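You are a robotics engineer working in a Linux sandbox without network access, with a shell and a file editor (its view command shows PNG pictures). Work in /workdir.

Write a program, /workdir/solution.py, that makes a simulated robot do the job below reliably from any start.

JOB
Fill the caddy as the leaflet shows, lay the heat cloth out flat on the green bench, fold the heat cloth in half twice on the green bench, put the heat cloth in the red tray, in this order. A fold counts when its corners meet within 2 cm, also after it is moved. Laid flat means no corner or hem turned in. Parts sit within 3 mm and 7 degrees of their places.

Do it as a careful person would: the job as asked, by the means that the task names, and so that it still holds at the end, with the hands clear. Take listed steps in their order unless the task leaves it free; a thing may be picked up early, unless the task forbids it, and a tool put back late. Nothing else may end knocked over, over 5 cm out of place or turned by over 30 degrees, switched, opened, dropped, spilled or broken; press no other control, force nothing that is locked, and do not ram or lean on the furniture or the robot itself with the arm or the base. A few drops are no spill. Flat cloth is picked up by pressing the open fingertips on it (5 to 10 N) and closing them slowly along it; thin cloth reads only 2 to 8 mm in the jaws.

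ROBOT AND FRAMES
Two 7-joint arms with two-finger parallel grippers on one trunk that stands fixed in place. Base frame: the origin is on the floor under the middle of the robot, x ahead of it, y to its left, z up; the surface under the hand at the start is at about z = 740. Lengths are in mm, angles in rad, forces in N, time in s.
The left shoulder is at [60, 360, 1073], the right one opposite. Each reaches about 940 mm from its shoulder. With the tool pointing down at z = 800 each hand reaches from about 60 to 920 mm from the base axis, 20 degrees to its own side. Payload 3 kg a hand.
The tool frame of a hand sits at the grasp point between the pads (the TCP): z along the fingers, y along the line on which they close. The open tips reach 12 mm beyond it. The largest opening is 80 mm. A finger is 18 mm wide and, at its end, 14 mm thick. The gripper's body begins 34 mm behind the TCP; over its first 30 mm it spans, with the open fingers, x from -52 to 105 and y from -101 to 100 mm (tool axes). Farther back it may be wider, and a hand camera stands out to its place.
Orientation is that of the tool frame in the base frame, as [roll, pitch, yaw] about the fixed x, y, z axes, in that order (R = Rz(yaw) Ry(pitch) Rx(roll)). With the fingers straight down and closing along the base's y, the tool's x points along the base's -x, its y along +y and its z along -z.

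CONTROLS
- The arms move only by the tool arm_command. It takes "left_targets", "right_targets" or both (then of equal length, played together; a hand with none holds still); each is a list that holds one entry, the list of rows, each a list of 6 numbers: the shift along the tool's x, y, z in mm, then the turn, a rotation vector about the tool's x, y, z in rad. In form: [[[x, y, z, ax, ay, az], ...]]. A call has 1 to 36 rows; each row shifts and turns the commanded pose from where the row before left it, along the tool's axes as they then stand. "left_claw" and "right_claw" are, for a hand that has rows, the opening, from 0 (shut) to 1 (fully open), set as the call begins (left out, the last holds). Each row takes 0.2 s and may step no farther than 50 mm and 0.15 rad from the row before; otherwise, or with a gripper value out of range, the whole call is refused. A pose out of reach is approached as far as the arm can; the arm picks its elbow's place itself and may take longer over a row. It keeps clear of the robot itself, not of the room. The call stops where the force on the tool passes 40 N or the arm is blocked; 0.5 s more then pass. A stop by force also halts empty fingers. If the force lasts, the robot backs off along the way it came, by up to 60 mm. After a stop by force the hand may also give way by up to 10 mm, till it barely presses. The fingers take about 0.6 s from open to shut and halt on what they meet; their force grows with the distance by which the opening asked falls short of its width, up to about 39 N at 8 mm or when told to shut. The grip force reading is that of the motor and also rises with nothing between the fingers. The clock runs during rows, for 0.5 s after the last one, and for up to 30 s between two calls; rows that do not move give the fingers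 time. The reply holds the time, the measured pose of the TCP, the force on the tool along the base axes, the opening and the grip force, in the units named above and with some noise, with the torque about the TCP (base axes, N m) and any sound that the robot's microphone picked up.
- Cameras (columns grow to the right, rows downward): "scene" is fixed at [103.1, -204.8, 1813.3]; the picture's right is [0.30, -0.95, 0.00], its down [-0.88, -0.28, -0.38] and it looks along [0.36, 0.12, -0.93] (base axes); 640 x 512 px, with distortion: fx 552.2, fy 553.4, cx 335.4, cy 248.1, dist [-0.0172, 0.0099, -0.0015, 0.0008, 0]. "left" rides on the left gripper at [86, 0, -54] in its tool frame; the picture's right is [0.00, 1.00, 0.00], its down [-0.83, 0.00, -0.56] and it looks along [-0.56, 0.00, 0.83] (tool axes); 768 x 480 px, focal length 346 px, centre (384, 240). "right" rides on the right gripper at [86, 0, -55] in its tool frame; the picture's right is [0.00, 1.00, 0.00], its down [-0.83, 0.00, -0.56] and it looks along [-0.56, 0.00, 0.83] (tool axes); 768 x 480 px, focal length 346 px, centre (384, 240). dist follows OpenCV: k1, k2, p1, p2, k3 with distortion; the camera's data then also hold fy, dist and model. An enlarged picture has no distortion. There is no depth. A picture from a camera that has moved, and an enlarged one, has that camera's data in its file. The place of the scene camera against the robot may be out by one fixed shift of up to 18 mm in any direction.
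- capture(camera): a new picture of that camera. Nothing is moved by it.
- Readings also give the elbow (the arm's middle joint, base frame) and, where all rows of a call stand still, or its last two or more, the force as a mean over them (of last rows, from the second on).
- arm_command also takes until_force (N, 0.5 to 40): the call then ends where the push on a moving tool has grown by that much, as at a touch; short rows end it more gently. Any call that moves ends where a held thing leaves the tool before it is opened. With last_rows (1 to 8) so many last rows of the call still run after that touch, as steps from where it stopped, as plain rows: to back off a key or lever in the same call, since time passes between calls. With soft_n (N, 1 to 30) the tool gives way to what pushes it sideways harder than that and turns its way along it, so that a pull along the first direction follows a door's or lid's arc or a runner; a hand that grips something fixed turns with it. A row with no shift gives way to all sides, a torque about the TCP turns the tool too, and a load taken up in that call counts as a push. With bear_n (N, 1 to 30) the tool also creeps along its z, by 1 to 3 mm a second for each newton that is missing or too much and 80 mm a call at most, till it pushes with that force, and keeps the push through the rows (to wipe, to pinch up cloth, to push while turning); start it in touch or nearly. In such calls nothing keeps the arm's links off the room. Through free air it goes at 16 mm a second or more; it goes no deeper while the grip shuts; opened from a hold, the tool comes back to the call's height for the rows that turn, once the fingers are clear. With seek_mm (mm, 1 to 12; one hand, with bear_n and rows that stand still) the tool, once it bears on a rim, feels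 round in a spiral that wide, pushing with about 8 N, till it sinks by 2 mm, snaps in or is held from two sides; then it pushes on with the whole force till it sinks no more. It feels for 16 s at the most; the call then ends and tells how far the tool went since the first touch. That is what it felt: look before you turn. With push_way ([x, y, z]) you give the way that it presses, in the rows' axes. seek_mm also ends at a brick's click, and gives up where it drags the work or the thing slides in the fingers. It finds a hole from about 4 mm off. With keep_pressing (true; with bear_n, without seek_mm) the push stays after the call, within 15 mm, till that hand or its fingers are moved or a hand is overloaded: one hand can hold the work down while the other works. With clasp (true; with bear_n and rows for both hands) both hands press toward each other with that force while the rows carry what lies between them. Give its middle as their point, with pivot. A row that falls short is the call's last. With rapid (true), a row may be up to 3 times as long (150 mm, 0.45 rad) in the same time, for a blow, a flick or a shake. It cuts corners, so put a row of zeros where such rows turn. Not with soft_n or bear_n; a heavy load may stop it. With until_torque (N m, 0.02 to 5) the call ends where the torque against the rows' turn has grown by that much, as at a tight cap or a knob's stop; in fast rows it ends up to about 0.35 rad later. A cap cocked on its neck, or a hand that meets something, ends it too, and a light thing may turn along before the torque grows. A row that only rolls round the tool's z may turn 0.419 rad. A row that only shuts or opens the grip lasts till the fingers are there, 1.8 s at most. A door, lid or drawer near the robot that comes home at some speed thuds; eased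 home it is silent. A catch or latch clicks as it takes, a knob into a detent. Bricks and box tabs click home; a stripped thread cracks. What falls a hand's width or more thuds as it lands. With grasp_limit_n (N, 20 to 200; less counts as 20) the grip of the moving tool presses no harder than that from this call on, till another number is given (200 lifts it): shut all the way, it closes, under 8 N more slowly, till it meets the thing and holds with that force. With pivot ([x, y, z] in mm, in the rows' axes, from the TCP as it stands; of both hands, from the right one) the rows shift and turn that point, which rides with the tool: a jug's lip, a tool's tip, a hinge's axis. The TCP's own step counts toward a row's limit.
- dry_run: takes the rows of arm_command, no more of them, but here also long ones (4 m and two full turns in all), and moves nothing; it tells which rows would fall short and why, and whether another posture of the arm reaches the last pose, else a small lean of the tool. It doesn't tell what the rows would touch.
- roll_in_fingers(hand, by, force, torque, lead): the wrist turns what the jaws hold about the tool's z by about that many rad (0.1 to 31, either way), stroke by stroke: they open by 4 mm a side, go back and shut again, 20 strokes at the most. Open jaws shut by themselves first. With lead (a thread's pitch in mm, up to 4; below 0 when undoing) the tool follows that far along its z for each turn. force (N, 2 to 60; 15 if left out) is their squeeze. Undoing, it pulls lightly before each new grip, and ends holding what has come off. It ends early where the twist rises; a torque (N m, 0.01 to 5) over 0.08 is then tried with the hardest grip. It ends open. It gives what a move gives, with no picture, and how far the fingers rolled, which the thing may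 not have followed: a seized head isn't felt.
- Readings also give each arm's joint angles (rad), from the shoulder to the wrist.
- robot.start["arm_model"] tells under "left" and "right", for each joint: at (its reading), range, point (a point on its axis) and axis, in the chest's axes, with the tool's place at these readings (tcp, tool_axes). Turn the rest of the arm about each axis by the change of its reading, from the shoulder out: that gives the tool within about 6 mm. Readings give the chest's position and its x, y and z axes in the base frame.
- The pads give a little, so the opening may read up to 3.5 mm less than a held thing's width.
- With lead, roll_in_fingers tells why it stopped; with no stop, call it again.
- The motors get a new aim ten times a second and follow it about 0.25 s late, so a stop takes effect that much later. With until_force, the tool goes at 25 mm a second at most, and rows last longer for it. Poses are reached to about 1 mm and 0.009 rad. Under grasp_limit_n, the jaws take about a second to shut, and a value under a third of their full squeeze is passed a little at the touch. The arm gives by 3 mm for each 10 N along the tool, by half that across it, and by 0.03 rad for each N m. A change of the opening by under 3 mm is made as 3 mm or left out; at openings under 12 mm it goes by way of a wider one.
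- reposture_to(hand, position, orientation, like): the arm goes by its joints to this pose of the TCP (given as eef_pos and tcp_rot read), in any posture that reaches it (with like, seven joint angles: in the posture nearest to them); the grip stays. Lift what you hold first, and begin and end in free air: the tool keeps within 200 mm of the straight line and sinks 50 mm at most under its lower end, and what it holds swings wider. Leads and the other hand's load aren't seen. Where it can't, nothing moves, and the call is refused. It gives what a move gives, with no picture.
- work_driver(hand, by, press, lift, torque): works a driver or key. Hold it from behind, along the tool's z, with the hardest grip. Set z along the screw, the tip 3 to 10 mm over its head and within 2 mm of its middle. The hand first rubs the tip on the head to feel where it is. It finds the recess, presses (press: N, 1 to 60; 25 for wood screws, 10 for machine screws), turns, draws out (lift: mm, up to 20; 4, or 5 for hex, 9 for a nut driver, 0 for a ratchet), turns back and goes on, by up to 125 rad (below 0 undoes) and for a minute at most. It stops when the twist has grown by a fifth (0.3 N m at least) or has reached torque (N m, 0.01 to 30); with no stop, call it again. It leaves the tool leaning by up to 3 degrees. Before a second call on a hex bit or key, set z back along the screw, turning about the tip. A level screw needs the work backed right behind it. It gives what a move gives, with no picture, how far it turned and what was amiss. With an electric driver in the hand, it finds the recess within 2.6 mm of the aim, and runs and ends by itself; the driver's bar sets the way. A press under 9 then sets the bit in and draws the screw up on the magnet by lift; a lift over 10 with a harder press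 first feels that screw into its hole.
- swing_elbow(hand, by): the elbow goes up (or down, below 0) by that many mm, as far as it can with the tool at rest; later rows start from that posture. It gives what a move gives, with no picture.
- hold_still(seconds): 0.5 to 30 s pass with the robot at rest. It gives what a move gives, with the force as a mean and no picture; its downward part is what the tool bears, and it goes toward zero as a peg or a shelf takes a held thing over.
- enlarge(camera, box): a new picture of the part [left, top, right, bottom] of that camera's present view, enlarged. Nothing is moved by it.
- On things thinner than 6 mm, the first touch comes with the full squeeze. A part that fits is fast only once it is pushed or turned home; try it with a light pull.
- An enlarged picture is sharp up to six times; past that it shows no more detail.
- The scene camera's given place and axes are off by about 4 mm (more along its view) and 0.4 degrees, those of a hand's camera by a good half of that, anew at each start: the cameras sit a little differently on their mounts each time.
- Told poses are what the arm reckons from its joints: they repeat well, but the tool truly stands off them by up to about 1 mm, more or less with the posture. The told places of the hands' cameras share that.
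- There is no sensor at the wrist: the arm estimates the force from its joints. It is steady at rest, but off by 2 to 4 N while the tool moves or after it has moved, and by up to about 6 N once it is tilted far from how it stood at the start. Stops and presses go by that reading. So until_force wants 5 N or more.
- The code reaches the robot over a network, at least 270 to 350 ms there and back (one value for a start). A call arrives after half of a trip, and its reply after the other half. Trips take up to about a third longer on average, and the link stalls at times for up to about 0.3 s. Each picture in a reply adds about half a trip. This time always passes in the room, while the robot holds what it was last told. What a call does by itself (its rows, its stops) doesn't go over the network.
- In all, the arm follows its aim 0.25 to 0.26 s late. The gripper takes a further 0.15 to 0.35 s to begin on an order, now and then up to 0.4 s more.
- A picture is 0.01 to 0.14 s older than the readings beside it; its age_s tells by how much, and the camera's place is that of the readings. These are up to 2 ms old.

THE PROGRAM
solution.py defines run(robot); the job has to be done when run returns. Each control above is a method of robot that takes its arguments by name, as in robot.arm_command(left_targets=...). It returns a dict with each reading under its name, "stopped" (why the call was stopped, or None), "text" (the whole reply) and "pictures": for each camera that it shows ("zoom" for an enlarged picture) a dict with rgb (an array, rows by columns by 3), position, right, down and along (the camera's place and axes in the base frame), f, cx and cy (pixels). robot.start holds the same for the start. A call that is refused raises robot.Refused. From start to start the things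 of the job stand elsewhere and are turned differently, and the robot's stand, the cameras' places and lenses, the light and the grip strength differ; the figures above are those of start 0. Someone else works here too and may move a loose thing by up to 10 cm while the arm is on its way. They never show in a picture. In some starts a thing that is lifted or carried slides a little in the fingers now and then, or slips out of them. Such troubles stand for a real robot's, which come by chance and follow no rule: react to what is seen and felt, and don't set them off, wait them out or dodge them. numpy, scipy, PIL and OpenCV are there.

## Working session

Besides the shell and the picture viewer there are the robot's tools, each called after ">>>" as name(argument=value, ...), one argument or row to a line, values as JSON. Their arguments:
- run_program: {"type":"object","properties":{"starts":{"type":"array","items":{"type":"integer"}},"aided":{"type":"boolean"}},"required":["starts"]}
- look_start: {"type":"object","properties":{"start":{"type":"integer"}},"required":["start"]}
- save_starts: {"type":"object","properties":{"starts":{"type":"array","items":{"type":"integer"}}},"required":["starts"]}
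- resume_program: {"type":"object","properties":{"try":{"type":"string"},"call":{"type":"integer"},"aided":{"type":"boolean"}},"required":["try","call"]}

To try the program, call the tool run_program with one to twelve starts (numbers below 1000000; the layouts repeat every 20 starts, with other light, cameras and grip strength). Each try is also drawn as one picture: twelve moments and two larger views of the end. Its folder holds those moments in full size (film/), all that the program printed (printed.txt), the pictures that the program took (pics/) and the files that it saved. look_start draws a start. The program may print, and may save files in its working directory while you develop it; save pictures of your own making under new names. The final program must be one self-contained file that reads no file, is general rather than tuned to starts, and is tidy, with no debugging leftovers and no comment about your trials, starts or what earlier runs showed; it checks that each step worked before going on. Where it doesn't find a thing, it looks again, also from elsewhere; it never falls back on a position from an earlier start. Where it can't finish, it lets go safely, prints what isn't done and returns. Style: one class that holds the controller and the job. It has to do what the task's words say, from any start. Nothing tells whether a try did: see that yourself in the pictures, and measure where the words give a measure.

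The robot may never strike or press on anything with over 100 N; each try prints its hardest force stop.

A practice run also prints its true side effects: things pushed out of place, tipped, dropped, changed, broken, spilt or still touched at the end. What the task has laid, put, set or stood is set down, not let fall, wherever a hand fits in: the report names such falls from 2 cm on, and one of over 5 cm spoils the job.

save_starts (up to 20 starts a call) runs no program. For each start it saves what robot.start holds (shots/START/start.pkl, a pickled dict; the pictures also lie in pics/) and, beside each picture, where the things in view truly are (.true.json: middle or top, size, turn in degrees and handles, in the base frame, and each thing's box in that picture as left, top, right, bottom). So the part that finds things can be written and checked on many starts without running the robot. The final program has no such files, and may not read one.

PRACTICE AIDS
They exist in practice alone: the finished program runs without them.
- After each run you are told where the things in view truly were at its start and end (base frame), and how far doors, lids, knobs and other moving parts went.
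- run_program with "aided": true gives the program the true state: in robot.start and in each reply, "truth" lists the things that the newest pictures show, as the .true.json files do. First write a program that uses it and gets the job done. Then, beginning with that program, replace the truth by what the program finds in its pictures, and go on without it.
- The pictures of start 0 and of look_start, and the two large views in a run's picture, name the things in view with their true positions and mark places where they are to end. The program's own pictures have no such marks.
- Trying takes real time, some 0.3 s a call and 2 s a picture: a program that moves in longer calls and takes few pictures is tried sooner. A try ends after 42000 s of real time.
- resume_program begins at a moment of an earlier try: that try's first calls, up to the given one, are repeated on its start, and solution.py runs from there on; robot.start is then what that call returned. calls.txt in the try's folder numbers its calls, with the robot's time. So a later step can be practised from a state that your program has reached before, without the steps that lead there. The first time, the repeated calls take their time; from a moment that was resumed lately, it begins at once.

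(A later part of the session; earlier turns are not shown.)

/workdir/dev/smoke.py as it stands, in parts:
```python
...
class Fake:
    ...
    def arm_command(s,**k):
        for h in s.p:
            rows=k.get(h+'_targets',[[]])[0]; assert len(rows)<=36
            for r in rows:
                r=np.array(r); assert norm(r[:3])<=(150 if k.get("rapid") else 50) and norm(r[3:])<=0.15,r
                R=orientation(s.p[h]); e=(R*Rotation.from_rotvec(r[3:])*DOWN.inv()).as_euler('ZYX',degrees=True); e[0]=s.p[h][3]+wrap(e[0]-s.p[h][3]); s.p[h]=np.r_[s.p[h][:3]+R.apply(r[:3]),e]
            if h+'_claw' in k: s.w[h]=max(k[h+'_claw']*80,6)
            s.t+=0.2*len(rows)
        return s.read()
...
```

```bash
cd /workdir && cat src/30_cloth_vision.py; cat dev/hooks.py
```

```text
# ---------------------------------------------------------------- seeing the cloth

CLOTH = 330.0
CLOTH_TOP = BENCH + 1.5


def height_map(views, cells):
    """The height of the surface over each cell, from where the grain of the views agrees best.

    Where glare leaves no grain, it is taken to be low.
    """
    def smooth(image, width):
        return cv2.GaussianBlur(image, (0, 0), width)

    grains = []
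    for view in views:
        grey = np.log(view.rgb.mean(-1) + 10)
        grain = smooth(grey, 0.8) - smooth(grey, 3.0)
        grains.append(np.dstack([grain / np.sqrt(smooth(grain ** 2, 3.0) + 1e-5), view.free]))
    levels = np.r_[np.arange(-3, 15, 1.0), np.arange(15, 70, 2.0)]
    agreement = []
    for level in levels:
        seen = [sample(view, grain, at(cells, BENCH + level)) for view, grain in zip(views, grains)]
        pairs = [(one[..., 1] * other[..., 1], one[..., 0] * other[..., 0]) for one, other in combinations(seen, 2)]
        agreement.append(smooth(sum(free * match for free, match in pairs), 3.0)
                         / np.maximum(smooth(sum(free for free, _ in pairs), 3.0), 0.5))
    glare = np.max([sample(view, view.rgb[..., 1], at(cells, CLOTH_TOP)) for view in views], 0) > 245
    return np.float32(np.where(glare & (np.max(agreement, 0) < 0.35), 3, levels[np.argmax(agreement, 0)]))


def mounting_shift(views, cells):
    """How far a camera is out sideways, from two views that it took at one place, half a turn apart."""
    points, step = at(cells, CLOTH_TOP), cells[1, 0, 0] - cells[0, 0, 0]
    first, second = (cv2.GaussianBlur(blend([view], 'bench', points)[0], (0, 0), 2) for view in views)
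    free = grown(blend(views, 'bench', points)[1] > 1.99, -12)
    with suppress(cv2.error):
        warp = cv2.findTransformECC(first, second, np.eye(2, 3, dtype=np.float32), cv2.MOTION_TRANSLATION,
                                    (3, 50, 1e-5), np.uint8(free), 5)[1]
        return np.clip(warp[::-1, 2] * step @ views[0].axes[:2, :2] / 2, -9, 9)
    return np.zeros(2)


def outline_of(mask, cells, spacing=2.0):
    """The border of a mask as evenly spaced points, counterclockwise."""
    border = max(cv2.findContours(np.uint8(mask), cv2.RETR_EXTERNAL, cv2.CHAIN_APPROX_NONE)[0], key=len)[:, 0]
    points = cells[border[:, 1], border[:, 0]]
    points = sum(np.roll(points, shift, 0) * weight for shift, weight in ((-1, 0.25), (0, 0.5), (1, 0.25)))
    if cv2.contourArea(np.float32(points), oriented=True) < 0:
        points = points[::-1]
    lengths = np.r_[0, np.cumsum(norm(np.diff(points, axis=0)))]
    return np.column_stack([np.interp(np.arange(0, lengths[-1], spacing), lengths, axis) for axis in points.T])


def find_cloth(views, cells, allowed):
    """The cloth as the views show it: its mask, heights, outline and share of its full area. Or None."""
    step = cells[1, 0, 0] - cells[0, 0, 0]
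    colour, _ = blend(views, 'cloth', at(cells, CLOTH_TOP))
    mask = largest(opened(binary_fill_holes((colour > 0.6) & allowed), 2 / step))
    if mask.sum() * step ** 2 < 0.05 * CLOTH ** 2:
        return None
    heights = cv2.medianBlur(height_map(views, cells), 5)
    return Record(cells=cells, mask=mask, heights=heights, outline=outline_of(mask, cells),
                  centre=cells[mask].mean(0), share=mask.sum() * step ** 2 / CLOTH ** 2)


def value_at(cloth, values, points):
    """The values of a map of the cloth's cells at points."""
    indices = (points - cloth.cells[0, 0]) / (cloth.cells[1, 0, 0] - cloth.cells[0, 0, 0])
    return map_coordinates(np.float32(values), np.moveaxis(indices, -1, 0), order=1)


def height_near(cloth, place, radius, percentile=70):
    near = cloth.mask & (norm(cloth.cells - place) < radius)
    return float(np.percentile(cloth.heights[near], percentile)) if near.any() else 0.0


def meeting(first, second):
    """Where two lines meet, each given by a point and a direction."""
    normal = across(second[1])
    slope = first[1] @ normal
    return first[0] + first[1] * ((second[0] - first[0]) @ normal) / (slope if abs(slope) > 1e-6 else 1e-6)


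def find_tips(outline, reach, widest):
    """The inner angle at each point of an outline, over so many points to either side, and a mask of its tips."""
    back, ahead = (np.roll(outline, shift, 0) - outline for shift in (reach, -reach))
    angles = (bearing(back.T) - bearing(ahead.T)) % 360
    return angles, (angles == minimum_filter1d(angles, 2 * reach - 1, mode='wrap')) & (angles < widest)


def find_holds(cloth, deep=0):
    """The places of the outline at which the cloth may be taken: its tips, and where it runs straight.

    Each has the directions of its hems, ahead and back, and a worth that is highest for a true corner.
    A hold that is one or two steps deep has both fingers on the cloth, and so takes only the top layer.
    """
    outline = cloth.outline
    angles, tips = find_tips(outline, 11, 125)
    straight = (np.abs(angles - 180) < 25) & (np.arange(len(outline)) % 7 == 0)
    holds = []
    for index in np.flatnonzero(tips | straight):
        place = outline[index]
        if tips[index]:
            arms = [outline[(index + way * np.arange(4, 17)) % len(outline)] for way in (1, -1)]
            lines = [(arm.mean(0), unit(arm[-5:].mean(0) - arm[:5].mean(0))) for arm in arms]
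            hems, blunt = [way for _, way in lines], norm(meeting(*lines) - place)
            bend = max(np.ptp((arm - point) @ across(way)) for arm, (point, way) in zip(arms, lines))
            worth = (np.interp(angles[index], (45, 75, 103, 125), (0.4, 1, 1, 0.4))
                     * np.interp(bend, (2, 8), (1, 0.6)) * np.interp(blunt, (3, 9), (1, 0.6)))
            place = meeting(*lines) if blunt < 4 else place
        else:
            hems = unit(outline[(index + 11) % len(outline)] - outline[index - 11]) * [[1], [-1]]
            worth = np.interp(abs(angles[index] - 180), (8, 25), (0.6, 0.45))
        holds.append(Record(place=place, hems=hems, worth=worth, angle=angles[index], along=2.0 * index,
                            deep=deep * (angles[index] > 65), vain=False))
    return holds


def fit_quadrangle(outline):
    """The corners, counterclockwise, of the four-sided shape that an outline follows."""
    corners = cv2.boxPoints(cv2.minAreaRect(np.float32(outline))).astype(float)
    if cv2.contourArea(np.float32(corners), oriented=True) < 0:
        corners = corners[::-1]
    for reach in (25, 8, 4):
        lines = []
        for start, end in zip(corners, np.roll(corners, -1, 0)):
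            way, length = unit(end - start), norm(end - start)
            along, inside = (outline - start) @ way, (outline - start) @ across(way)
            near = (along > 20) & (along < length - 20) & (np.abs(inside) < reach)
            slope, offset = np.polyfit(along[near], inside[near], 1) if near.sum() > 20 else (0, 0)
            lines.append((start + across(way) * offset, unit(way + across(way) * slope)))
        corners = np.array([meeting(lines[index - 1], lines[index]) for index in range(4)])
    return corners


def find_corners(cloth):
    """The corners of a cloth that lies four-sided: where each should be, its true tip, and the way out."""
    corners = fit_quadrangle(cloth.outline)
    sides = unit(np.roll(corners, -1, 0) - corners)
    ways = unit(np.roll(sides, 1, 0) - sides)
    return corners, cloth.outline[(cloth.outline @ ways.T).argmax(0)], ways


def find_middles(cloth):
    """The middle of each side of a cloth that lies four-sided, halfway between its tips, and the ways in."""
    tips = find_corners(cloth)[1]
    ways = unit(np.roll(tips, -1, 0) - tips)
    middles = (np.roll(tips, -1, 0) + tips) / 2
    for middle, way in zip(middles, ways):
        along, inside = (cloth.outline - middle) @ way, (cloth.outline - middle) @ across(way)
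        middle += across(way) * np.median(inside[np.argsort(np.abs(along) + np.abs(inside) / 4)[:9]])
    return middles, across(ways)


def side_toward(cloth, direction):
    """The middle of the side of the cloth that faces a direction, and the way in from there."""
    middles, ways = find_middles(cloth)
    index = (ways @ heading(direction)).argmin()
    return middles[index], ways[index]


def flaw_at(cloth, place, way, lack):
    """What is amiss at a place on the outline: how much cloth is lacking there, and how far it stands up.

    It is a tent if it also stands up well inside the hem's proper line, and a curl otherwise.
    """
    edge, behind = (height_near(cloth, place - way * depth, 6, 50) for depth in (6, max(25 - lack, 10)))
    thickness = height_near(cloth, place - way * 8, 20)
    height, tent = min(max(edge, behind), 2 * thickness + 3), behind > 8 and thickness > 6.5
    high = cloth.mask & (norm(cloth.cells - place) < 36) & (cloth.heights > 0.75 * height)
    if tent and high.any():
        place = place + across(way) * ((cloth.cells[high].mean(0) - place) @ across(way))
    return Record(place=place, way=way, lack=lack, height=height, tent=tent, thickness=thickness)


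def find_flaws(cloth):
    """Where the cloth falls short of a full square or stands up, worst first, each with the way to its hem's middle.

    Of two opposite hems that may be the cause of a lack, the one that is turned in is the thicker.
    """
    tree, (corners, tips, ways) = KDTree(cloth.outline), find_corners(cloth)
    ends = np.where(norm(tips - corners)[:, None] > 9, corners, tips)
    sides = np.roll(ends, -1, 0) - ends
    lacks = np.maximum(CLOTH - 2 - norm(sides), 0)
    shares = np.linspace(0.1, 0.9, 17)[:, None]
    flaws = []
    for index, (corner, end, side) in enumerate(zip(corners, ends, sides)):
        outward = -across(unit(side))
        hem = end + side * shares + outward * np.interp(shares, (0, 1), lacks[[index - 1, index - 3]])
        for points, way, (most, highest) in ((corner[None], ways[index], (9, 8.5)), (hem, outward, (10, 14))):
            depths, nearest = tree.query(points)
            depths *= value_at(cloth, cloth.mask, points) < 0.5
            found = [flaw_at(cloth, place, unit(point - place + 10 * way) if depth else way, depth)
                     for point, place, depth in zip(points, cloth.outline[nearest], depths)]
            sizes = np.array([max(flaw.lack / most, flaw.height / highest) for flaw in found])
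            weights = np.cumsum(sizes ** 3 * (sizes > 1))
            if weights[-1]:
                flaws.append(found[np.searchsorted(weights, weights[-1] / 2)])
    for flaw in flaws:
        hem = unit(sides[np.abs(sides @ flaw.way).argmin()])
        flaw.hem = hem * np.sign((cloth.centre - flaw.place) @ hem)
    flaws = [flaw for flaw in flaws if flaw.thickness > 4.5 or not any(
        flaw.way @ other.way < -0.95 and other.thickness >= flaw.thickness + 2 for other in flaws)]
    return sorted(flaws, key=lambda flaw: -max(flaw.lack, flaw.height) * min(flaw.thickness + 1, 8))


def side_lengths(corners):
    return norm(np.roll(corners, -1, 0) - corners)


def is_flat(cloth):
    """Whether the cloth is a full square, with straight hems and sharp corners."""
    corners, tips, _ = find_corners(cloth)
    hems = np.linspace(corners, np.roll(corners, -1, 0), 40)
    lacks = KDTree(cloth.outline).query(hems)[0] * (value_at(cloth, cloth.mask, hems) < 0.5)
    return side_lengths(corners).min() > CLOTH - 9 and side_lengths(tips).min() > CLOTH - 13 and lacks.max() < 8


def is_oblong(cloth, length):
    """Whether the cloth is a rectangle of half its width and a length."""
    corners, tips, _ = find_corners(cloth)
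    excess = np.sort(side_lengths(corners)) - np.repeat((CLOTH / 2, length), 2)
    return -8 < excess.min() and excess.max() < 16 and norm(tips - corners).max() < 40


def loose_corners(cloth, crease):
    """The corners of a folded cloth that lie opposite the direction of the crease: their tips, ways out and heights."""
    return [Record(place=tip, way=way, height=min(height_near(cloth, tip - way * 14, 14, 85), 20))
            for _, tip, way in zip(*find_corners(cloth)) if way @ heading(crease) < -0.4]


def raggedness(view, corner, floor):
    """About how far the layers of a loose corner are apart, over a floor at a height.

    It shows in how blunt and how notched the corner is, and in the span of the tips that stick out of it.
    """
    cells = grid(corner.place - 100, corner.place + 100, 0.5)
    mask = largest(opened(blend([view], 'cloth', at(cells, BENCH + 4))[0] > 0.5, 1))
    if mask.mean() < 0.02:
        return np.inf
    outline = outline_of(mask, cells, 1.0)
    outline = outline - outline[(outline @ corner.way).argmax()]
    near = np.float32(outline[norm(outline) < 55])
    notch = -gap(cv2.convexHull(near)[:, 0], near).min()
    frames = (turned(near, turn - bearing(corner.way)) for turn in range(20, 71))
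    blunt = min(points.max(0).sum() - points.sum(1).max() for points in frames)
    tips = outline[find_tips(outline, 4, 140)[1] & (norm(outline) < 45)]
    return max(blunt + 2 * notch, np.hypot(norm(tips[:, None] - tips).max(initial=0), corner.height - floor - 2))


# ---- dev hooks (not in the final file)
import os, pickle, time, traceback
np.set_printoptions(precision=2, suppress=True, linewidth=200)
def _note(self, *a):
    with open('log.txt', 'a') as f: f.write(f"[{self.readings['t']:.0f}] " + ' '.join(str(np.round(x, 2) if isinstance(x, (float, np.floating)) else x) for x in a).replace('array', '').replace('np.float64', '') + '\n')
Job.note = _note
def _trace(name, show=lambda s, r, a: ''):
    f = getattr(Job, name)
    def g(self, *a, **k):
        r = f(self, *a, **k); t = show(self, r, a)
        if t is not None: self.note(name, t)
        return r
    setattr(Job, name, g)
def _odd(s, r, a):
    extra = [l for l in s.readings['text'].split('\n') if not l.startswith(('t:', 'left_', 'right_', 'stops so far', 'chest', 'left joints', 'right joints'))]
    if r is False and 'as much as was asked' not in str(extra): return (extra, [(h, s.pose(h).round(), np.atleast_2d(a[0][h])[-1].round()) for h in a[0]])
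_trace('move', _odd)
_trace('can_follow', lambda s, r, a: None if r else 'no')
_trace('reset_posture')
_look = Job.look
def _keep(self, hand, *a, **k):
    v = _look(self, hand, *a, **k); self.nv = getattr(self, 'nv', 0) + 1
    os.makedirs('views', exist_ok=True)
    pickle.dump(dict(png=cv2.imencode('.png', v.rgb.astype(np.uint8))[1], hand=hand, told=v.told, focal=v.focal, centre=v.centre, cast=v.cast, err=self.cameras[hand].error,
                     pose=self.pose(hand), poses={h: self.pose(h) for h in SHOULDERS}, width=self.width(hand), t=self.readings['t'], truth=getattr(self.robot, 'last_truth', None),
                     known={k: getattr(self, k, None) for k in ('caddy', 'leaflet', 'bench', 'tray')}), open(f'views/{self.nv:03d}.pkl', 'wb'))
    return v
Job.look = _keep
class Spy:
    def __init__(s, robot): s.r = robot; s.last_truth = None; s.Refused = robot.Refused; s.start = robot.start
    def __getattr__(s, n):
        f = getattr(s.r, n)
        def g(**k):
            r = f(**k)
            if n in ('capture', 'enlarge') and r.get('truth') is not None: s.last_truth = r['truth']
            if 'left_eef_pos' in r and n not in ('capture', 'enlarge'):
                ex = [l[:200] for l in r['text'].split('\n') if l and not l.startswith(('t:', 'left_', 'right_', 'stops so far', 'chest', 'left joints', 'right joints'))]
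                a = {q: (len(v[0]) if 'targets' in q else round(v * 80, 1) if 'claw' in q else v) for q, v in k.items()}
                with open('trace.txt', 'a') as o: o.write(f"{r['t']:.1f} {n[:5]} {a} " + ' | '.join(f"{np.round(r[h + '_eef_pos'], 1).tolist()} w{r[h + '_gripper_width']} g{r[h + '_finger_force']} F{np.round(r[h + '_wrist_force']).astype(int).tolist()} q{np.round(r[h + '_joint angles'], 1).tolist()} e{np.round(r[h + '_elbow']).astype(int).tolist()}" for h in ('left', 'right')) + f' {ex}\n')
            return r
        return g
def ortho(cloth):
    pts = at(cloth.cells, BENCH + np.where(cloth.mask, cv2.GaussianBlur(cloth.heights, (0, 0), 2), 1.5))
    v = cloth.views[-1]; im = sample(v, v.rgb, pts); free = sample(v, v.free, pts) > 0.99
    for v in cloth.views[:-1]:
        im[~free] = sample(v, v.rgb, pts)[~free]; free |= sample(v, v.free, pts) > 0.99
    im = im * 170 / np.percentile(im[cloth.mask].max(-1), 80)
    return np.ascontiguousarray(np.clip(im, 0, 255).astype(np.uint8)[::-1, ::-1])
def _show(self, cloth, plan, tag=''):
    os.makedirs('steps', exist_ok=True); self.ns = getattr(self, 'ns', 0) + 1
    im = ortho(cloth); n = im.shape[0]
    px = lambda p: tuple(int(round(n - 1 - a)) for a in ((np.asarray(p)[:2] - cloth.cells[0, 0]) / 1.25)[::-1])
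    truth = [t for t in (getattr(self.robot, 'last_truth', None) or []) if 'own_corners' in t]
    pickle.dump(dict(cloth={k: v for k, v in vars(cloth).items() if k not in ('views', 'cells')}, origin=cloth.cells[0, 0], shape=cloth.cells.shape, im=cv2.imencode('.jpg', im, [1, 95])[1], truth=truth and truth[0],
                     plan=plan, view=self.nv, t=self.readings['t'], known={k: getattr(self, k, None) for k in ('caddy', 'leaflet', 'bench', 'tray', 'square')}), open(f'steps/{self.ns:02d}.pkl', 'wb'))
    for t in truth:
        for i, c in enumerate(t['own_corners']): cv2.circle(im, px(c), 3, (0, 255, 255), -1); cv2.putText(im, str(i), px(np.array(c[:2]) + (4, -4)), 0, 0.6, (0, 255, 255), 2)
    for hand, p in (plan.pinches.items() if plan else []):
        d = across(heading(p.along)) * p.opening / 2
        cv2.line(im, px(p.place - d), px(p.place + d), (255, 0, 255) if hand == 'left' else (255, 255, 0), 2)
    if hasattr(plan, 'track'):
        cv2.arrowedLine(im, px(plan.track[0]), px(plan.track[-1]), (255, 0, 255) if plan.hand == 'left' else (255, 255, 0), 2)
        for h, p in plan.pinches.items(): cv2.circle(im, px(p.place), 6, (255, 0, 255) if h == 'left' else (255, 255, 0), 1)
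    cv2.putText(im, f"{self.ns} t{self.readings['t']:.0f} {cloth.share:.2f} {tag}", (4, 20), 0, 0.7, (255, 255, 255), 2)
    cv2.imwrite(f'steps/{self.ns:02d}.png', im[..., ::-1])
    self.note('STEP', self.ns, truth and np.round(truth[0]['own_corners']).tolist(), plan and {h: (p.round(), round(plan.pinches[h].opening)) for h, p in plan.poses.items()})
Job.show = _show
def save_state(job): pickle.dump({k: v for k, v in vars(job).items() if k not in ('robot', 'readings')}, open('state.pkl', 'wb'))
def restore(robot, src):
    job = Job(Spy(robot)); n = os.getcwd().split('start')[-1]
    vars(job).update(pickle.load(open(f'/workdir/runs/{src}_start{n}/state.pkl', 'rb'))); job.nv = job.ns = 0; job.parking['right'][1] = max(job.tray[1] - 60, -480)
    return job
def guarded(job, f):
    try: f(job)
    except Unfinished as e: job.note('UNFINISHED', e)
    except Exception: job.note(traceback.format_exc()); print('CRASH')
    job.note('end')
def corners_now(job):
    job.robot.capture(camera='left')
    t = [t for t in job.robot.last_truth if 'own_corners' in t]
    return np.array(t[0]['own_corners']) if t else None
_trace('grip', lambda s, r, a: (s.readings['stopped'], [(h, s.pose(h)[:3], s.force(h), s.width(h)) for h in a[0]]) if s.readings['stopped'] else None)
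def _truth(self):
    t = [t for t in (self.robot.capture(camera='scene').get('truth') or []) if 'own_corners' in t] if self.robot.start.get('truth') else []
    if not t: return None
    c = np.array(t[0]['own_corners']); d = sorted(round(float(norm(a - b))) for a, b in combinations(c, 2))
    if d[-1] < 120 or d[1] < 60: return (c - c[0] * (1, 1, 0) - (0, 0, 741)).astype(int).tolist() if d[-1] < 120 else '', d[-1:] if d[-1] < 120 else d[:2]
    return c.astype(int).tolist(), d
Job.truth = _truth
def _c4(self):
    t = [t for t in (self.robot.capture(camera='scene').get('truth') or []) if 'own_corners' in t] if self.robot.start.get('truth') else []
    return np.array(t[0]['own_corners']) if t else None
def _mark(self, name, direction, plan=None):
    X = _c4(self); self.qplan = plan; self.draws = 0
    if X is not None: setattr(self, name, set(np.argsort(X[:, :2] @ heading(direction))[2:].tolist())); return getattr(self, name)
Job.mark = _mark
def _stack(self, aside):
    plan = self.qplan; X = _c4(self); self.draws = getattr(self, 'draws', 0) + 1
    if X is None: return
    I, B, A = self.inner, self.lower, {0, 1, 2, 3}
    try: order = [list(s)[0] for s in ((A - I) & B, I & B, I - B, A - I - B)]
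    except IndexError: order = [0, 1, 2, 3]
    h, = plan.poses; X = X[order]; self.D = max(norm(a - b) for a, b in combinations(X, 2)); z = X[:, 2] - 741; X = X - X[1]
    a, tw = plan.place[2], plan.twist; self.D2 = max(norm((a - b)[:2]) for a, b in combinations(X, 2))
    self.note('stack', aside, round(tw), (-X[:, :2] @ heading(a + tw)).round().astype(int), (-X[:, :2] @ heading(a - tw)).round().astype(int), z.astype(int), round(self.D), round(self.D2), self.width(h))
Job.stack = _stack
def _elbow(s, r, a):
    low = [(h, np.round(s.readings[h + '_elbow']), s.pose(h).round()) for h in a[0] if s.readings.get(h + '_elbow', [0, 0, 1e4])[2] < 1150]
    if low and s.readings['t'] > getattr(s, 'te', 0): s.te = s.readings['t'] + 30; return 'ELBOW', low
_trace('move', _elbow)
def _report(self, cloth, length, crease):
    corners, tips, _ = find_corners(cloth); sides = np.sort(side_lengths(corners))
    self.note('FOLDED', length, is_oblong(cloth, length), sides.round(), [c.height for c in loose_corners(cloth, crease)], self.truth()); self.show(cloth, None, f'{sides.round()}')
Job.report = _report
```

```bash
cd /workdir && ls runs | grep '^159' ; cat dev/S2.sh; dev/S2.sh 159 | cut -c1-700; grep -h "passed\|force" runs/159_start*/printed.txt | head -30
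```

```text
159_start381
159_start382
159_start383
159_start384
159_start385
159_start386
159_start387
159_start388
159_start389
159_start390
159_start392
159_start393
#!/bin/bash
# S2.sh RUN : one compact line per start
for d in /workdir/runs/$1_start*; do python - $d <<'P'
import sys,re
L=open(sys.argv[1]+'/log.txt').read().split('\n'); o=[]
for l in L:
    m=re.match(r'\[(\d+)\] (\S+) ?(.*)',l)
    if not m: continue
    t,k,r=m.groups()
    if k=='CADDY': o.append(f'C{t}')
    elif k=='ATTEMPT': o.append(f'|{t}:')
    elif k=='kinds': o.append('h'+''.join(x[0] for x in re.findall(r"'(corner|hem)'",r)))
    elif k=='rubbed': o.append('r')
    elif k=='cloth' and ')' in r:
        s=float(re.findall(r'([\d.]+)\)\)$',r)[0]) if re.findall(r'([\d.]+)\)\)$',r) else 0
        if 0.6<s<0.9 or (s<=0.6 and not(0.49<s<0.56 or 0.24<s<0.29)): o.append(f'{s:.1f}'[1:])
    elif k=='FOLDED': o.append(('H' if r.startswith('330') else 'Q')+('+' if 'True' in r else '-')+(re.findall(r'(\d+)\]\)$',r) or ['?'])[0])
    elif k=='move' and 'passed its limit' in r: o.append('!'+re.search(r'at (\d+) N',r)[1]+'N')
    elif k=='move' and 'ELBOW' not in r: o.append('!slip' if 'left the tool' in r else '!stop')
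    elif k=='ALL': o.append(f'DONE{t}')
    elif k=='UNFINISHED': o.append('UNF '+r)
    elif k=='Traceback': o.append('CRASH')
print(sys.argv[1].split('start')[-1],' '.join(o))
P
done
381 |122: .4 hh .3 hc .3 .3 hc .3 .3 hc .3 hc .3 hh .3 hc !slip .2 hc !slip UNF dev time limit
382 |124: .3 hh .4 hc .4 hc hc hc .4 .4 hc .3 hc .4 .4 hc UNF dev time limit
383 |126: .3 hh .3 hc .4 .4 hc .4 .4 hc .4 .4 hc hc .3 .3 hc !slip hc UNF dev time limit
384 |127: .3 hh .3 hh .4 hhc !slip .6 hcc .6 hhh hcc r r UNF dev time limit
385 |126: .4 hh .4 hc .4 hc .3 hc .4 .4 hc !slip hch .6 .6 hcc !slip UNF dev time limit
386 |126: .4 hh .4 hc !stop .4 hc !stop .3 hh !stop .3 .3 hc .4 .4 hc .4 .3 hhc !67N UNF dev time limit
387 |125: hh .4 hc !stop .3 hc !slip !stop hc !stop .4 hc !stop hc !stop .3 hc .4 .4 hcc UNF dev time limit
388 |129: .3 hh .3 hc .4 .4 hhc .6 .6 hcc DONE553
389 |128: .3 hh .3 hc !slip .3 hc .3 hc .3 .3 hh !stop .3 hc !stop .4 hc !slip !stop UNF dev time limit
390 |128: .3 hh .4 hc .4 hc !stop hhc !slip .9 hhc r r r UNF dev time limit
392 |130: .3 .3 .4 hh .4 hh .4 .4 hc .3 .4 hc .3 .3 hc hc .4 .4 hc UNF dev time limit
393 |127: .4 hh .3 hc !slip .3 .3 hc !slip .4 .4 hh !slip hc !slip .3 hc .4 .4 hc UNF dev time limit
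```

```bash
cd /workdir && for d in runs/159_start*; do echo == $d; grep -v "\[\]$" $d/trace.txt | sed 's/^\([0-9.]*\) .*\] \(\[["'"'"'].*\)$/\1 \2/' | cut -c1-170 | sed 's/^[0-9.]* //; s/[0-9.]\+/N/g' | sort | uniq -c | sort -rn | head -6; done | head -90
```

```text
== runs/159_start381
      2 ['stopped in row N (left hand): the held thing left the tool; the commanded pose is now the measured one']
== runs/159_start382
== runs/159_start383
      2 ['stopped in row N (right hand): the held thing left the tool; the commanded pose is now the measured one']
      1 ['stopped in row N (left hand): the held thing left the tool; the commanded pose is now the measured one']
      1 ['left hand out of reach, approached as far as the arm can: row N']
== runs/159_start384
      2 ['right hand out of reach, approached as far as the arm can: row N']
      2 ["stopped in row N (right hand): the force on the tool changed by as much as was asked; the commanded pose now lies on the row's line, as far along as the tool got"
      1 ['stopped in row N (right hand): the held thing left the tool; the commanded pose is now the measured one']
      1 ['stopped in row N (left hand): the held thing left the tool; the commanded pose is now the measured one']
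      1 ["stopped in row N (left hand): the force on the tool changed by as much as was asked; the commanded pose now lies on the row's line, as far along as the tool got"]
== runs/159_start385
      2 ["stopped in row N (left hand): the force on the tool changed by as much as was asked; the commanded pose now lies on the row's line, as far along as the tool got"
      1 ['stopped in row N (right hand): the held thing left the tool; the commanded pose is now the measured one']
      1 ['stopped in row N (left hand): the held thing left the tool; the commanded pose is now the measured one']
== runs/159_start386
      3 ['stopped in row N (right hand): the force on the tool passed its limit at N N (the readings are from after the stop); the commanded pose is now the measured one']
      3 ['left hand out of reach, approached as far as the arm can: row N (row N: the arm is stretched; short by N mm and N rad)']
      1 ["stopped in row N (right hand): the force on the tool changed by as much as was asked; the commanded pose now lies on the row's line, as far along as the tool got
== runs/159_start387
      5 ['left hand out of reach, approached as far as the arm can: row N (row N: the arm is stretched; short by N mm and N rad)']
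      1 ['stopped in row N (left hand): the held thing left the tool; the commanded pose is now the measured one']
      1 ["stopped in row N (left hand): the force on the tool changed by as much as was asked; the commanded pose now lies on the row's line, as far along as the tool got"
== runs/159_start388
      1 ['right hand out of reach, approached as far as the arm can: row N']
      1 ['left hand out of reach, approached as far as the arm can: row N']
      1 ["stopped in row N (right hand): the force on the tool changed by as much as was asked; the commanded pose now lies on the row's line, as far along as the tool got
== runs/159_start389
      7 ['left hand out of reach, approached as far as the arm can: row N']
      3 ['left hand out of reach, approached as far as the arm can: row N (row N: the arm is stretched; short by N mm and N rad)']
      1 ['stopped in row N (right hand): the held thing left the tool; the commanded pose is now the measured one']
      1 ['stopped in row N (left hand): the held thing left the tool; the commanded pose is now the measured one']
== runs/159_start390
      1 ['stopped in row N (left hand): the held thing left the tool; the commanded pose is now the measured one']
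      1 ['left hand out of reach, approached as far as the arm can: row N (row N: the arm is stretched; short by N mm and N rad)']
      1 ["stopped in row N (left hand): the force on the tool changed by as much as was asked; the commanded pose now lies on the row's line, as far along as the tool got"
== runs/159_start392
== runs/159_start393
      3 ['stopped in row N (left hand): the held thing left the tool; the commanded pose is now the measured one']
      1 ['stopped in row N (right hand): the held thing left the tool; the commanded pose is now the measured one']
      1 ['left hand out of reach, approached as far as the arm can: row N']
```

```bash
cd /workdir && grep -n -B9 -A3 "passed its limit" runs/159_start386/trace.txt | sed 's/ q\[[^]]*\]//g; s/ e\[[^]]*\]//g; s/_targets//g' | cut -c1-330; cat runs/159_start386/printed.txt | tail -5
```

```text
206-687.4 arm_c {'until_force': 6, 'left': 16, 'right': 16} [513.4, 50.8, 1120.2] w3.4 g39.1 F[0, -5, -1] | [546.6, -331.1, 1119.7] w2.4 g38.4 F[2, 5, -2] ["stopped in row 15 (right hand): the force on the tool changed by as much as was asked; the commanded pose now lies on the row's line, as far along as the tool got"]
207-688.7 arm_c {'left': 2, 'right': 2} [514.8, 38.4, 1120.1] w3.4 g39.4 F[0, 0, 1] | [545.5, -318.2, 1120.6] w2.4 g39.1 F[0, 2, -2] []
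208-693.4 arm_c {'rapid': True, 'left': 16, 'right': 16} [514.9, 38.2, 1120.1] w3.4 g38.7 F[-1, -2, 2] | [545.8, -317.8, 1120.5] w2.4 g38.9 F[1, 2, -1] []
209-697.9 arm_c {'left': 13, 'right': 13} [819.2, 72.4, 1105.4] w3.4 g38.8 F[0, -4, -1] | [851.0, -296.4, 1105.1] w2.4 g39.4 F[0, 2, 0] []
210-699.9 arm_c {'left': 5, 'right': 5} [818.6, 71.7, 1065.7] w3.4 g38.9 F[0, -2, 1] | [851.4, -298.4, 1065.4] w2.4 g38.9 F[0, 4, 0] []
211-702.4 arm_c {'left': 8, 'right': 8} [673.2, 58.4, 1020.1] w3.4 g39.2 F[0, -1, 0] | [704.6, -311.5, 1020.5] w2.4 g39.1 F[-1, 5, 0] []
212-705.1 arm_c {'left': 9, 'right': 9} [399.6, 35.7, 766.3] w3.4 g38.7 F[0, -2, 1] | [433.5, -333.7, 764.6] w2.4 g39.1 F[1, 3, -1] []
213-706.4 arm_c {'left': 2, 'right': 2} [390.4, 34.3, 757.3] w3.4 g38.9 F[-1, -3, 2] | [426.0, -335.8, 761.9] w2.4 g38.9 F[5, 5, 10] []
214-713.8 arm_c {'left': 2, 'left_claw': 13.0, 'right': 2, 'right_claw': 13.0} [390.2, 34.4, 756.1] w13.3 g0.1 F[0, -1, 0] | [425.7, -335.1, 763.2] w13.3 g0.0 F[1, 2, -2] []
215:715.0 arm_c {'left': 1, 'right': 1} [390.5, 34.5, 756.0] w13.3 g0.0 F[0, -1, -1] | [423.0, -336.7, 754.7] w13.3 g0.1 F[2, 1, -1] ['stopped in row 1 (right hand): the force on the tool passed its limit at 67 N (the readings are from after the stop); the commanded pose is now the measured one']
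216:716.8 arm_c {'bear_n': 7, 'left': 3, 'right': 3} [390.6, 34.2, 753.7] w13.3 g0.0 F[-1, 0, 3] | [423.4, -336.6, 755.6] w13.3 g0.1 F[2, 1, -2] ['stopped in row 3 (right hand): the force on the tool passed its limit at 57 N (the readings are from after the stop); the commanded pose is now the measured one']
217:719.1 arm_c {'bear_n': 7, 'left': 2, 'left_claw': 54.0, 'right': 2, 'right_claw': 54.0} [390.2, 34.2, 753.9] w53.4 g0.1 F[0, -1, 1] | [424.3, -336.6, 754.0] w53.4 g0.1 F[0, 1, 3] ['stopped in row 2 (right hand): the force on the tool passed its limit at 59 N (the readings are from after the stop); the commanded pose is now t
218-720.8 arm_c {'left': 4, 'right': 4} [390.3, 34.3, 773.4] w53.4 g0.0 F[-1, 0, 0] | [424.1, -336.2, 773.9] w53.4 g0.0 F[-1, 1, -1] []
219-722.3 arm_c {'left': 3, 'left_claw': 54.0, 'right': 3, 'right_claw': 54.0} [390.3, 34.2, 773.3] w53.4 g0.0 F[-1, 0, 0] | [423.9, -336.2, 773.6] w53.4 g0.1 F[-1, 1, -1] []
220-724.2 arm_c {'left': 2, 'left_claw': 0.0, 'right': 2, 'right_claw': 0.0} [390.3, 34.2, 773.4] w0.0 g28.6 F[-1, 0, 0] | [423.9, -336.2, 773.7] w0.0 g30.7 F[-1, 1, -1] []
```

```bash
cd /workdir && sed -n 200,224p runs/159_start386/trace.txt | sed 's/} .* | /} /; s/_targets//g' | cut -c1-230; grep -n "square\|tray\|lay " runs/159_start386/log.txt | tail -5; ls runs/159_start386; cat runs/159_start386/calls.txt | tail -32 | cut -c1-250
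```

```text
671.4 arm_c {'bear_n': 7, 'right': 3, 'left': 3} [695.4, -290.7, 754.5] w39.1 g0.0 F[0, 0, 6] q[0.1, 0.8, 0.0, 1.8, -0.0, 0.6, -1.9] e[338, -330, 1241] []
673.3 arm_c {'bear_n': 7, 'right': 2, 'right_claw': np.float64(16.1), 'left': 2, 'left_claw': np.float64(16.1)} [695.8, -290.4, 754.8] w17.3 g4.8 F[-1, 0, 6] q[0.1, 0.8, 0.0, 1.8, -0.0, 0.6, -1.9] e[338, -330, 1241] []
675.0 arm_c {'right': 4, 'left': 4} [695.3, -290.5, 755.0] w16.7 g1.9 F[0, 2, 1] q[0.1, 0.8, 0.0, 1.8, -0.0, 0.6, -1.9] e[338, -332, 1242] []
677.6 arm_c {'right': 2, 'right_claw': 0.0, 'left': 2, 'left_claw': 0.0} [695.5, -290.7, 759.8] w4.4 g38.9 F[-2, 1, 10] q[0.1, 0.8, 0.0, 1.8, -0.0, 0.6, -1.9] e[337, -332, 1244] []
679.5 arm_c {'right': 5, 'left': 5} [694.3, -290.7, 853.0] w2.4 g38.7 F[1, 2, -2] q[0.1, 0.6, 0.0, 1.8, -0.0, 0.8, -1.9] e[299, -337, 1295] []
683.4 arm_c {'right': 15, 'left': 15} [544.2, -302.2, 1120.2] w2.4 g38.6 F[0, 1, -2] q[-0.0, -0.2, 0.1, 2.2, 0.0, 1.2, -1.6] e[72, -351, 1399] []
687.4 arm_c {'until_force': 6, 'left': 16, 'right': 16} [546.6, -331.1, 1119.7] w2.4 g38.4 F[2, 5, -2] q[-0.0, -0.2, 0.1, 2.2, 0.0, 1.2, -1.6] e[73, -354, 1399] ["stopped in row 15 (right hand): the force on the tool changed by as
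688.7 arm_c {'left': 2, 'right': 2} [545.5, -318.2, 1120.6] w2.4 g39.1 F[0, 2, -2] q[-0.0, -0.2, 0.1, 2.2, 0.0, 1.2, -1.6] e[72, -353, 1399] []
693.4 arm_c {'rapid': True, 'left': 16, 'right': 16} [545.8, -317.8, 1120.5] w2.4 g38.9 F[1, 2, -1] q[0.0, -0.2, 0.1, 2.2, 0.0, 1.2, -1.6] e[73, -354, 1399] []
697.9 arm_c {'left': 13, 'right': 13} [851.0, -296.4, 1105.1] w2.4 g39.4 F[0, 2, 0] q[0.0, 0.6, 0.1, 1.2, -0.1, 1.0, -1.6] e[308, -348, 1286] []
699.9 arm_c {'left': 5, 'right': 5} [851.4, -298.4, 1065.4] w2.4 g38.9 F[0, 4, 0] q[0.0, 0.6, 0.1, 1.3, -0.1, 0.9, -1.6] e[311, -349, 1281] []
702.4 arm_c {'left': 8, 'right': 8} [704.6, -311.5, 1020.5] w2.4 g39.1 F[-1, 5, 0] q[-0.0, 0.3, 0.1, 1.7, -0.0, 1.1, -1.6] e[244, -354, 1343] []
705.1 arm_c {'left': 9, 'right': 9} [433.5, -333.7, 764.6] w2.4 g39.1 F[1, 3, -1] q[0.0, 0.3, 0.0, 2.8, -0.1, 0.1, -1.5] e[236, -356, 1348] []
706.4 arm_c {'left': 2, 'right': 2} [426.0, -335.8, 761.9] w2.4 g38.9 F[5, 5, 10] q[0.0, 0.3, 0.0, 2.8, -0.1, 0.0, -1.5] e[237, -356, 1348] []
713.8 arm_c {'left': 2, 'left_claw': 13.0, 'right': 2, 'right_claw': 13.0} [425.7, -335.1, 763.2] w13.3 g0.0 F[1, 2, -2] q[0.0, 0.3, 0.0, 2.8, -0.1, 0.0, -1.5] e[235, -355, 1349] []
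715.0 arm_c {'left': 1, 'right': 1} [423.0, -336.7, 754.7] w13.3 g0.1 F[2, 1, -1] q[0.0, 0.3, 0.0, 2.8, -0.1, 0.0, -1.5] e[243, -354, 1344] ['stopped in row 1 (right hand): the force on the tool passed its limit at 67 N (the readi
716.8 arm_c {'bear_n': 7, 'left': 3, 'right': 3} [423.4, -336.6, 755.6] w13.3 g0.1 F[2, 1, -2] q[0.0, 0.3, 0.0, 2.8, -0.1, 0.0, -1.5] e[242, -355, 1344] ['stopped in row 3 (right hand): the force on the tool passed its limit at 57
719.1 arm_c {'bear_n': 7, 'left': 2, 'left_claw': 54.0, 'right': 2, 'right_claw': 54.0} [424.3, -336.6, 754.0] w53.4 g0.1 F[0, 1, 3] q[0.0, 0.3, 0.0, 2.8, -0.1, 0.0, -1.5] e[244, -355, 1342] ['stopped in row 2 (right hand): the fo
720.8 arm_c {'left': 4, 'right': 4} [424.1, -336.2, 773.9] w53.4 g0.0 F[-1, 1, -1] q[-0.0, 0.3, 0.0, 2.8, -0.1, 0.1, -1.5] e[222, -357, 1356] []
722.3 arm_c {'left': 3, 'left_claw': 54.0, 'right': 3, 'right_claw': 54.0} [423.9, -336.2, 773.6] w53.4 g0.1 F[-1, 1, -1] q[-0.0, 0.3, 0.0, 2.8, -0.1, 0.1, -1.5] e[222, -357, 1356] []
724.2 arm_c {'left': 2, 'left_claw': 0.0, 'right': 2, 'right_claw': 0.0} [423.9, -336.2, 773.7] w0.0 g30.7 F[-1, 1, -1] q[-0.0, 0.3, 0.0, 2.8, -0.1, 0.1, -1.5] e[222, -357, 1356] []
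730.1 arm_c {'until_force': 25, 'left': 25, 'right': 25} [412.5, -336.8, 754.8] w0.0 g30.1 F[2, 2, 3] q[0.0, 0.3, -0.0, 2.8, -0.2, 0.0, -1.5] e[241, -355, 1345] []
731.4 arm_c {'left': 2, 'left_claw': 0.0, 'right': 2, 'right_claw': 0.0} [412.6, -336.8, 754.8] w0.0 g30.5 F[2, 1, 4] q[0.0, 0.3, -0.0, 2.8, -0.2, 0.0, -1.5] e[241, -355, 1345] []
732.8 arm_c {'left': 3, 'right': 3} [410.4, -337.4, 767.4] w0.0 g30.6 F[2, 2, -2] q[0.0, 0.3, 0.0, 2.8, -0.2, 0.0, -1.5] e[225, -357, 1355] []
735.2 arm_c {'left': 7, 'right': 7} [410.4, -337.3, 900.5] w0.0 g30.8 F[-1, 2, -2] q[-0.1, -0.3, 0.1, 2.9, 0.1, 0.5, -1.6] e[60, -348, 1399] []
3:[126] tray [ 488. -477.    0.] [ 488. -387.    0.] 90
4:[126] square [ 530. -140.    5.] [ 488. -477.    0.]
89:[693] lay -1 124 430 0 371.34 False
calls.txt
film
film.png
log.txt
pics
printed.txt
solution.py
state.pkl
steps
trace.txt
views
293 659.4 s dry_run
294 664.5 s arm_command
295 667.1 s arm_command
296 670.0 s arm_command
297 671.4 s arm_command
298 673.3 s arm_command
299 675.0 s arm_command
300 677.6 s arm_command
301 679.5 s arm_command
302 683.4 s arm_command
303 687.4 s arm_command
304 688.7 s arm_command
305 689.0 s capture
306 693.4 s arm_command
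307 693.8 s capture
308 694.4 s dry_run
309 697.9 s arm_command
310 699.9 s arm_command
311 702.4 s arm_command
312 705.1 s arm_command
313 706.4 s arm_command
314 713.8 s arm_command
315 715.0 s arm_command
316 716.8 s arm_command
317 719.1 s arm_command
318 720.8 s arm_command
319 722.3 s arm_command
320 724.2 s arm_command
321 730.1 s arm_command
322 731.4 s arm_command
323 732.8 s arm_command
324 735.2 s arm_command
```

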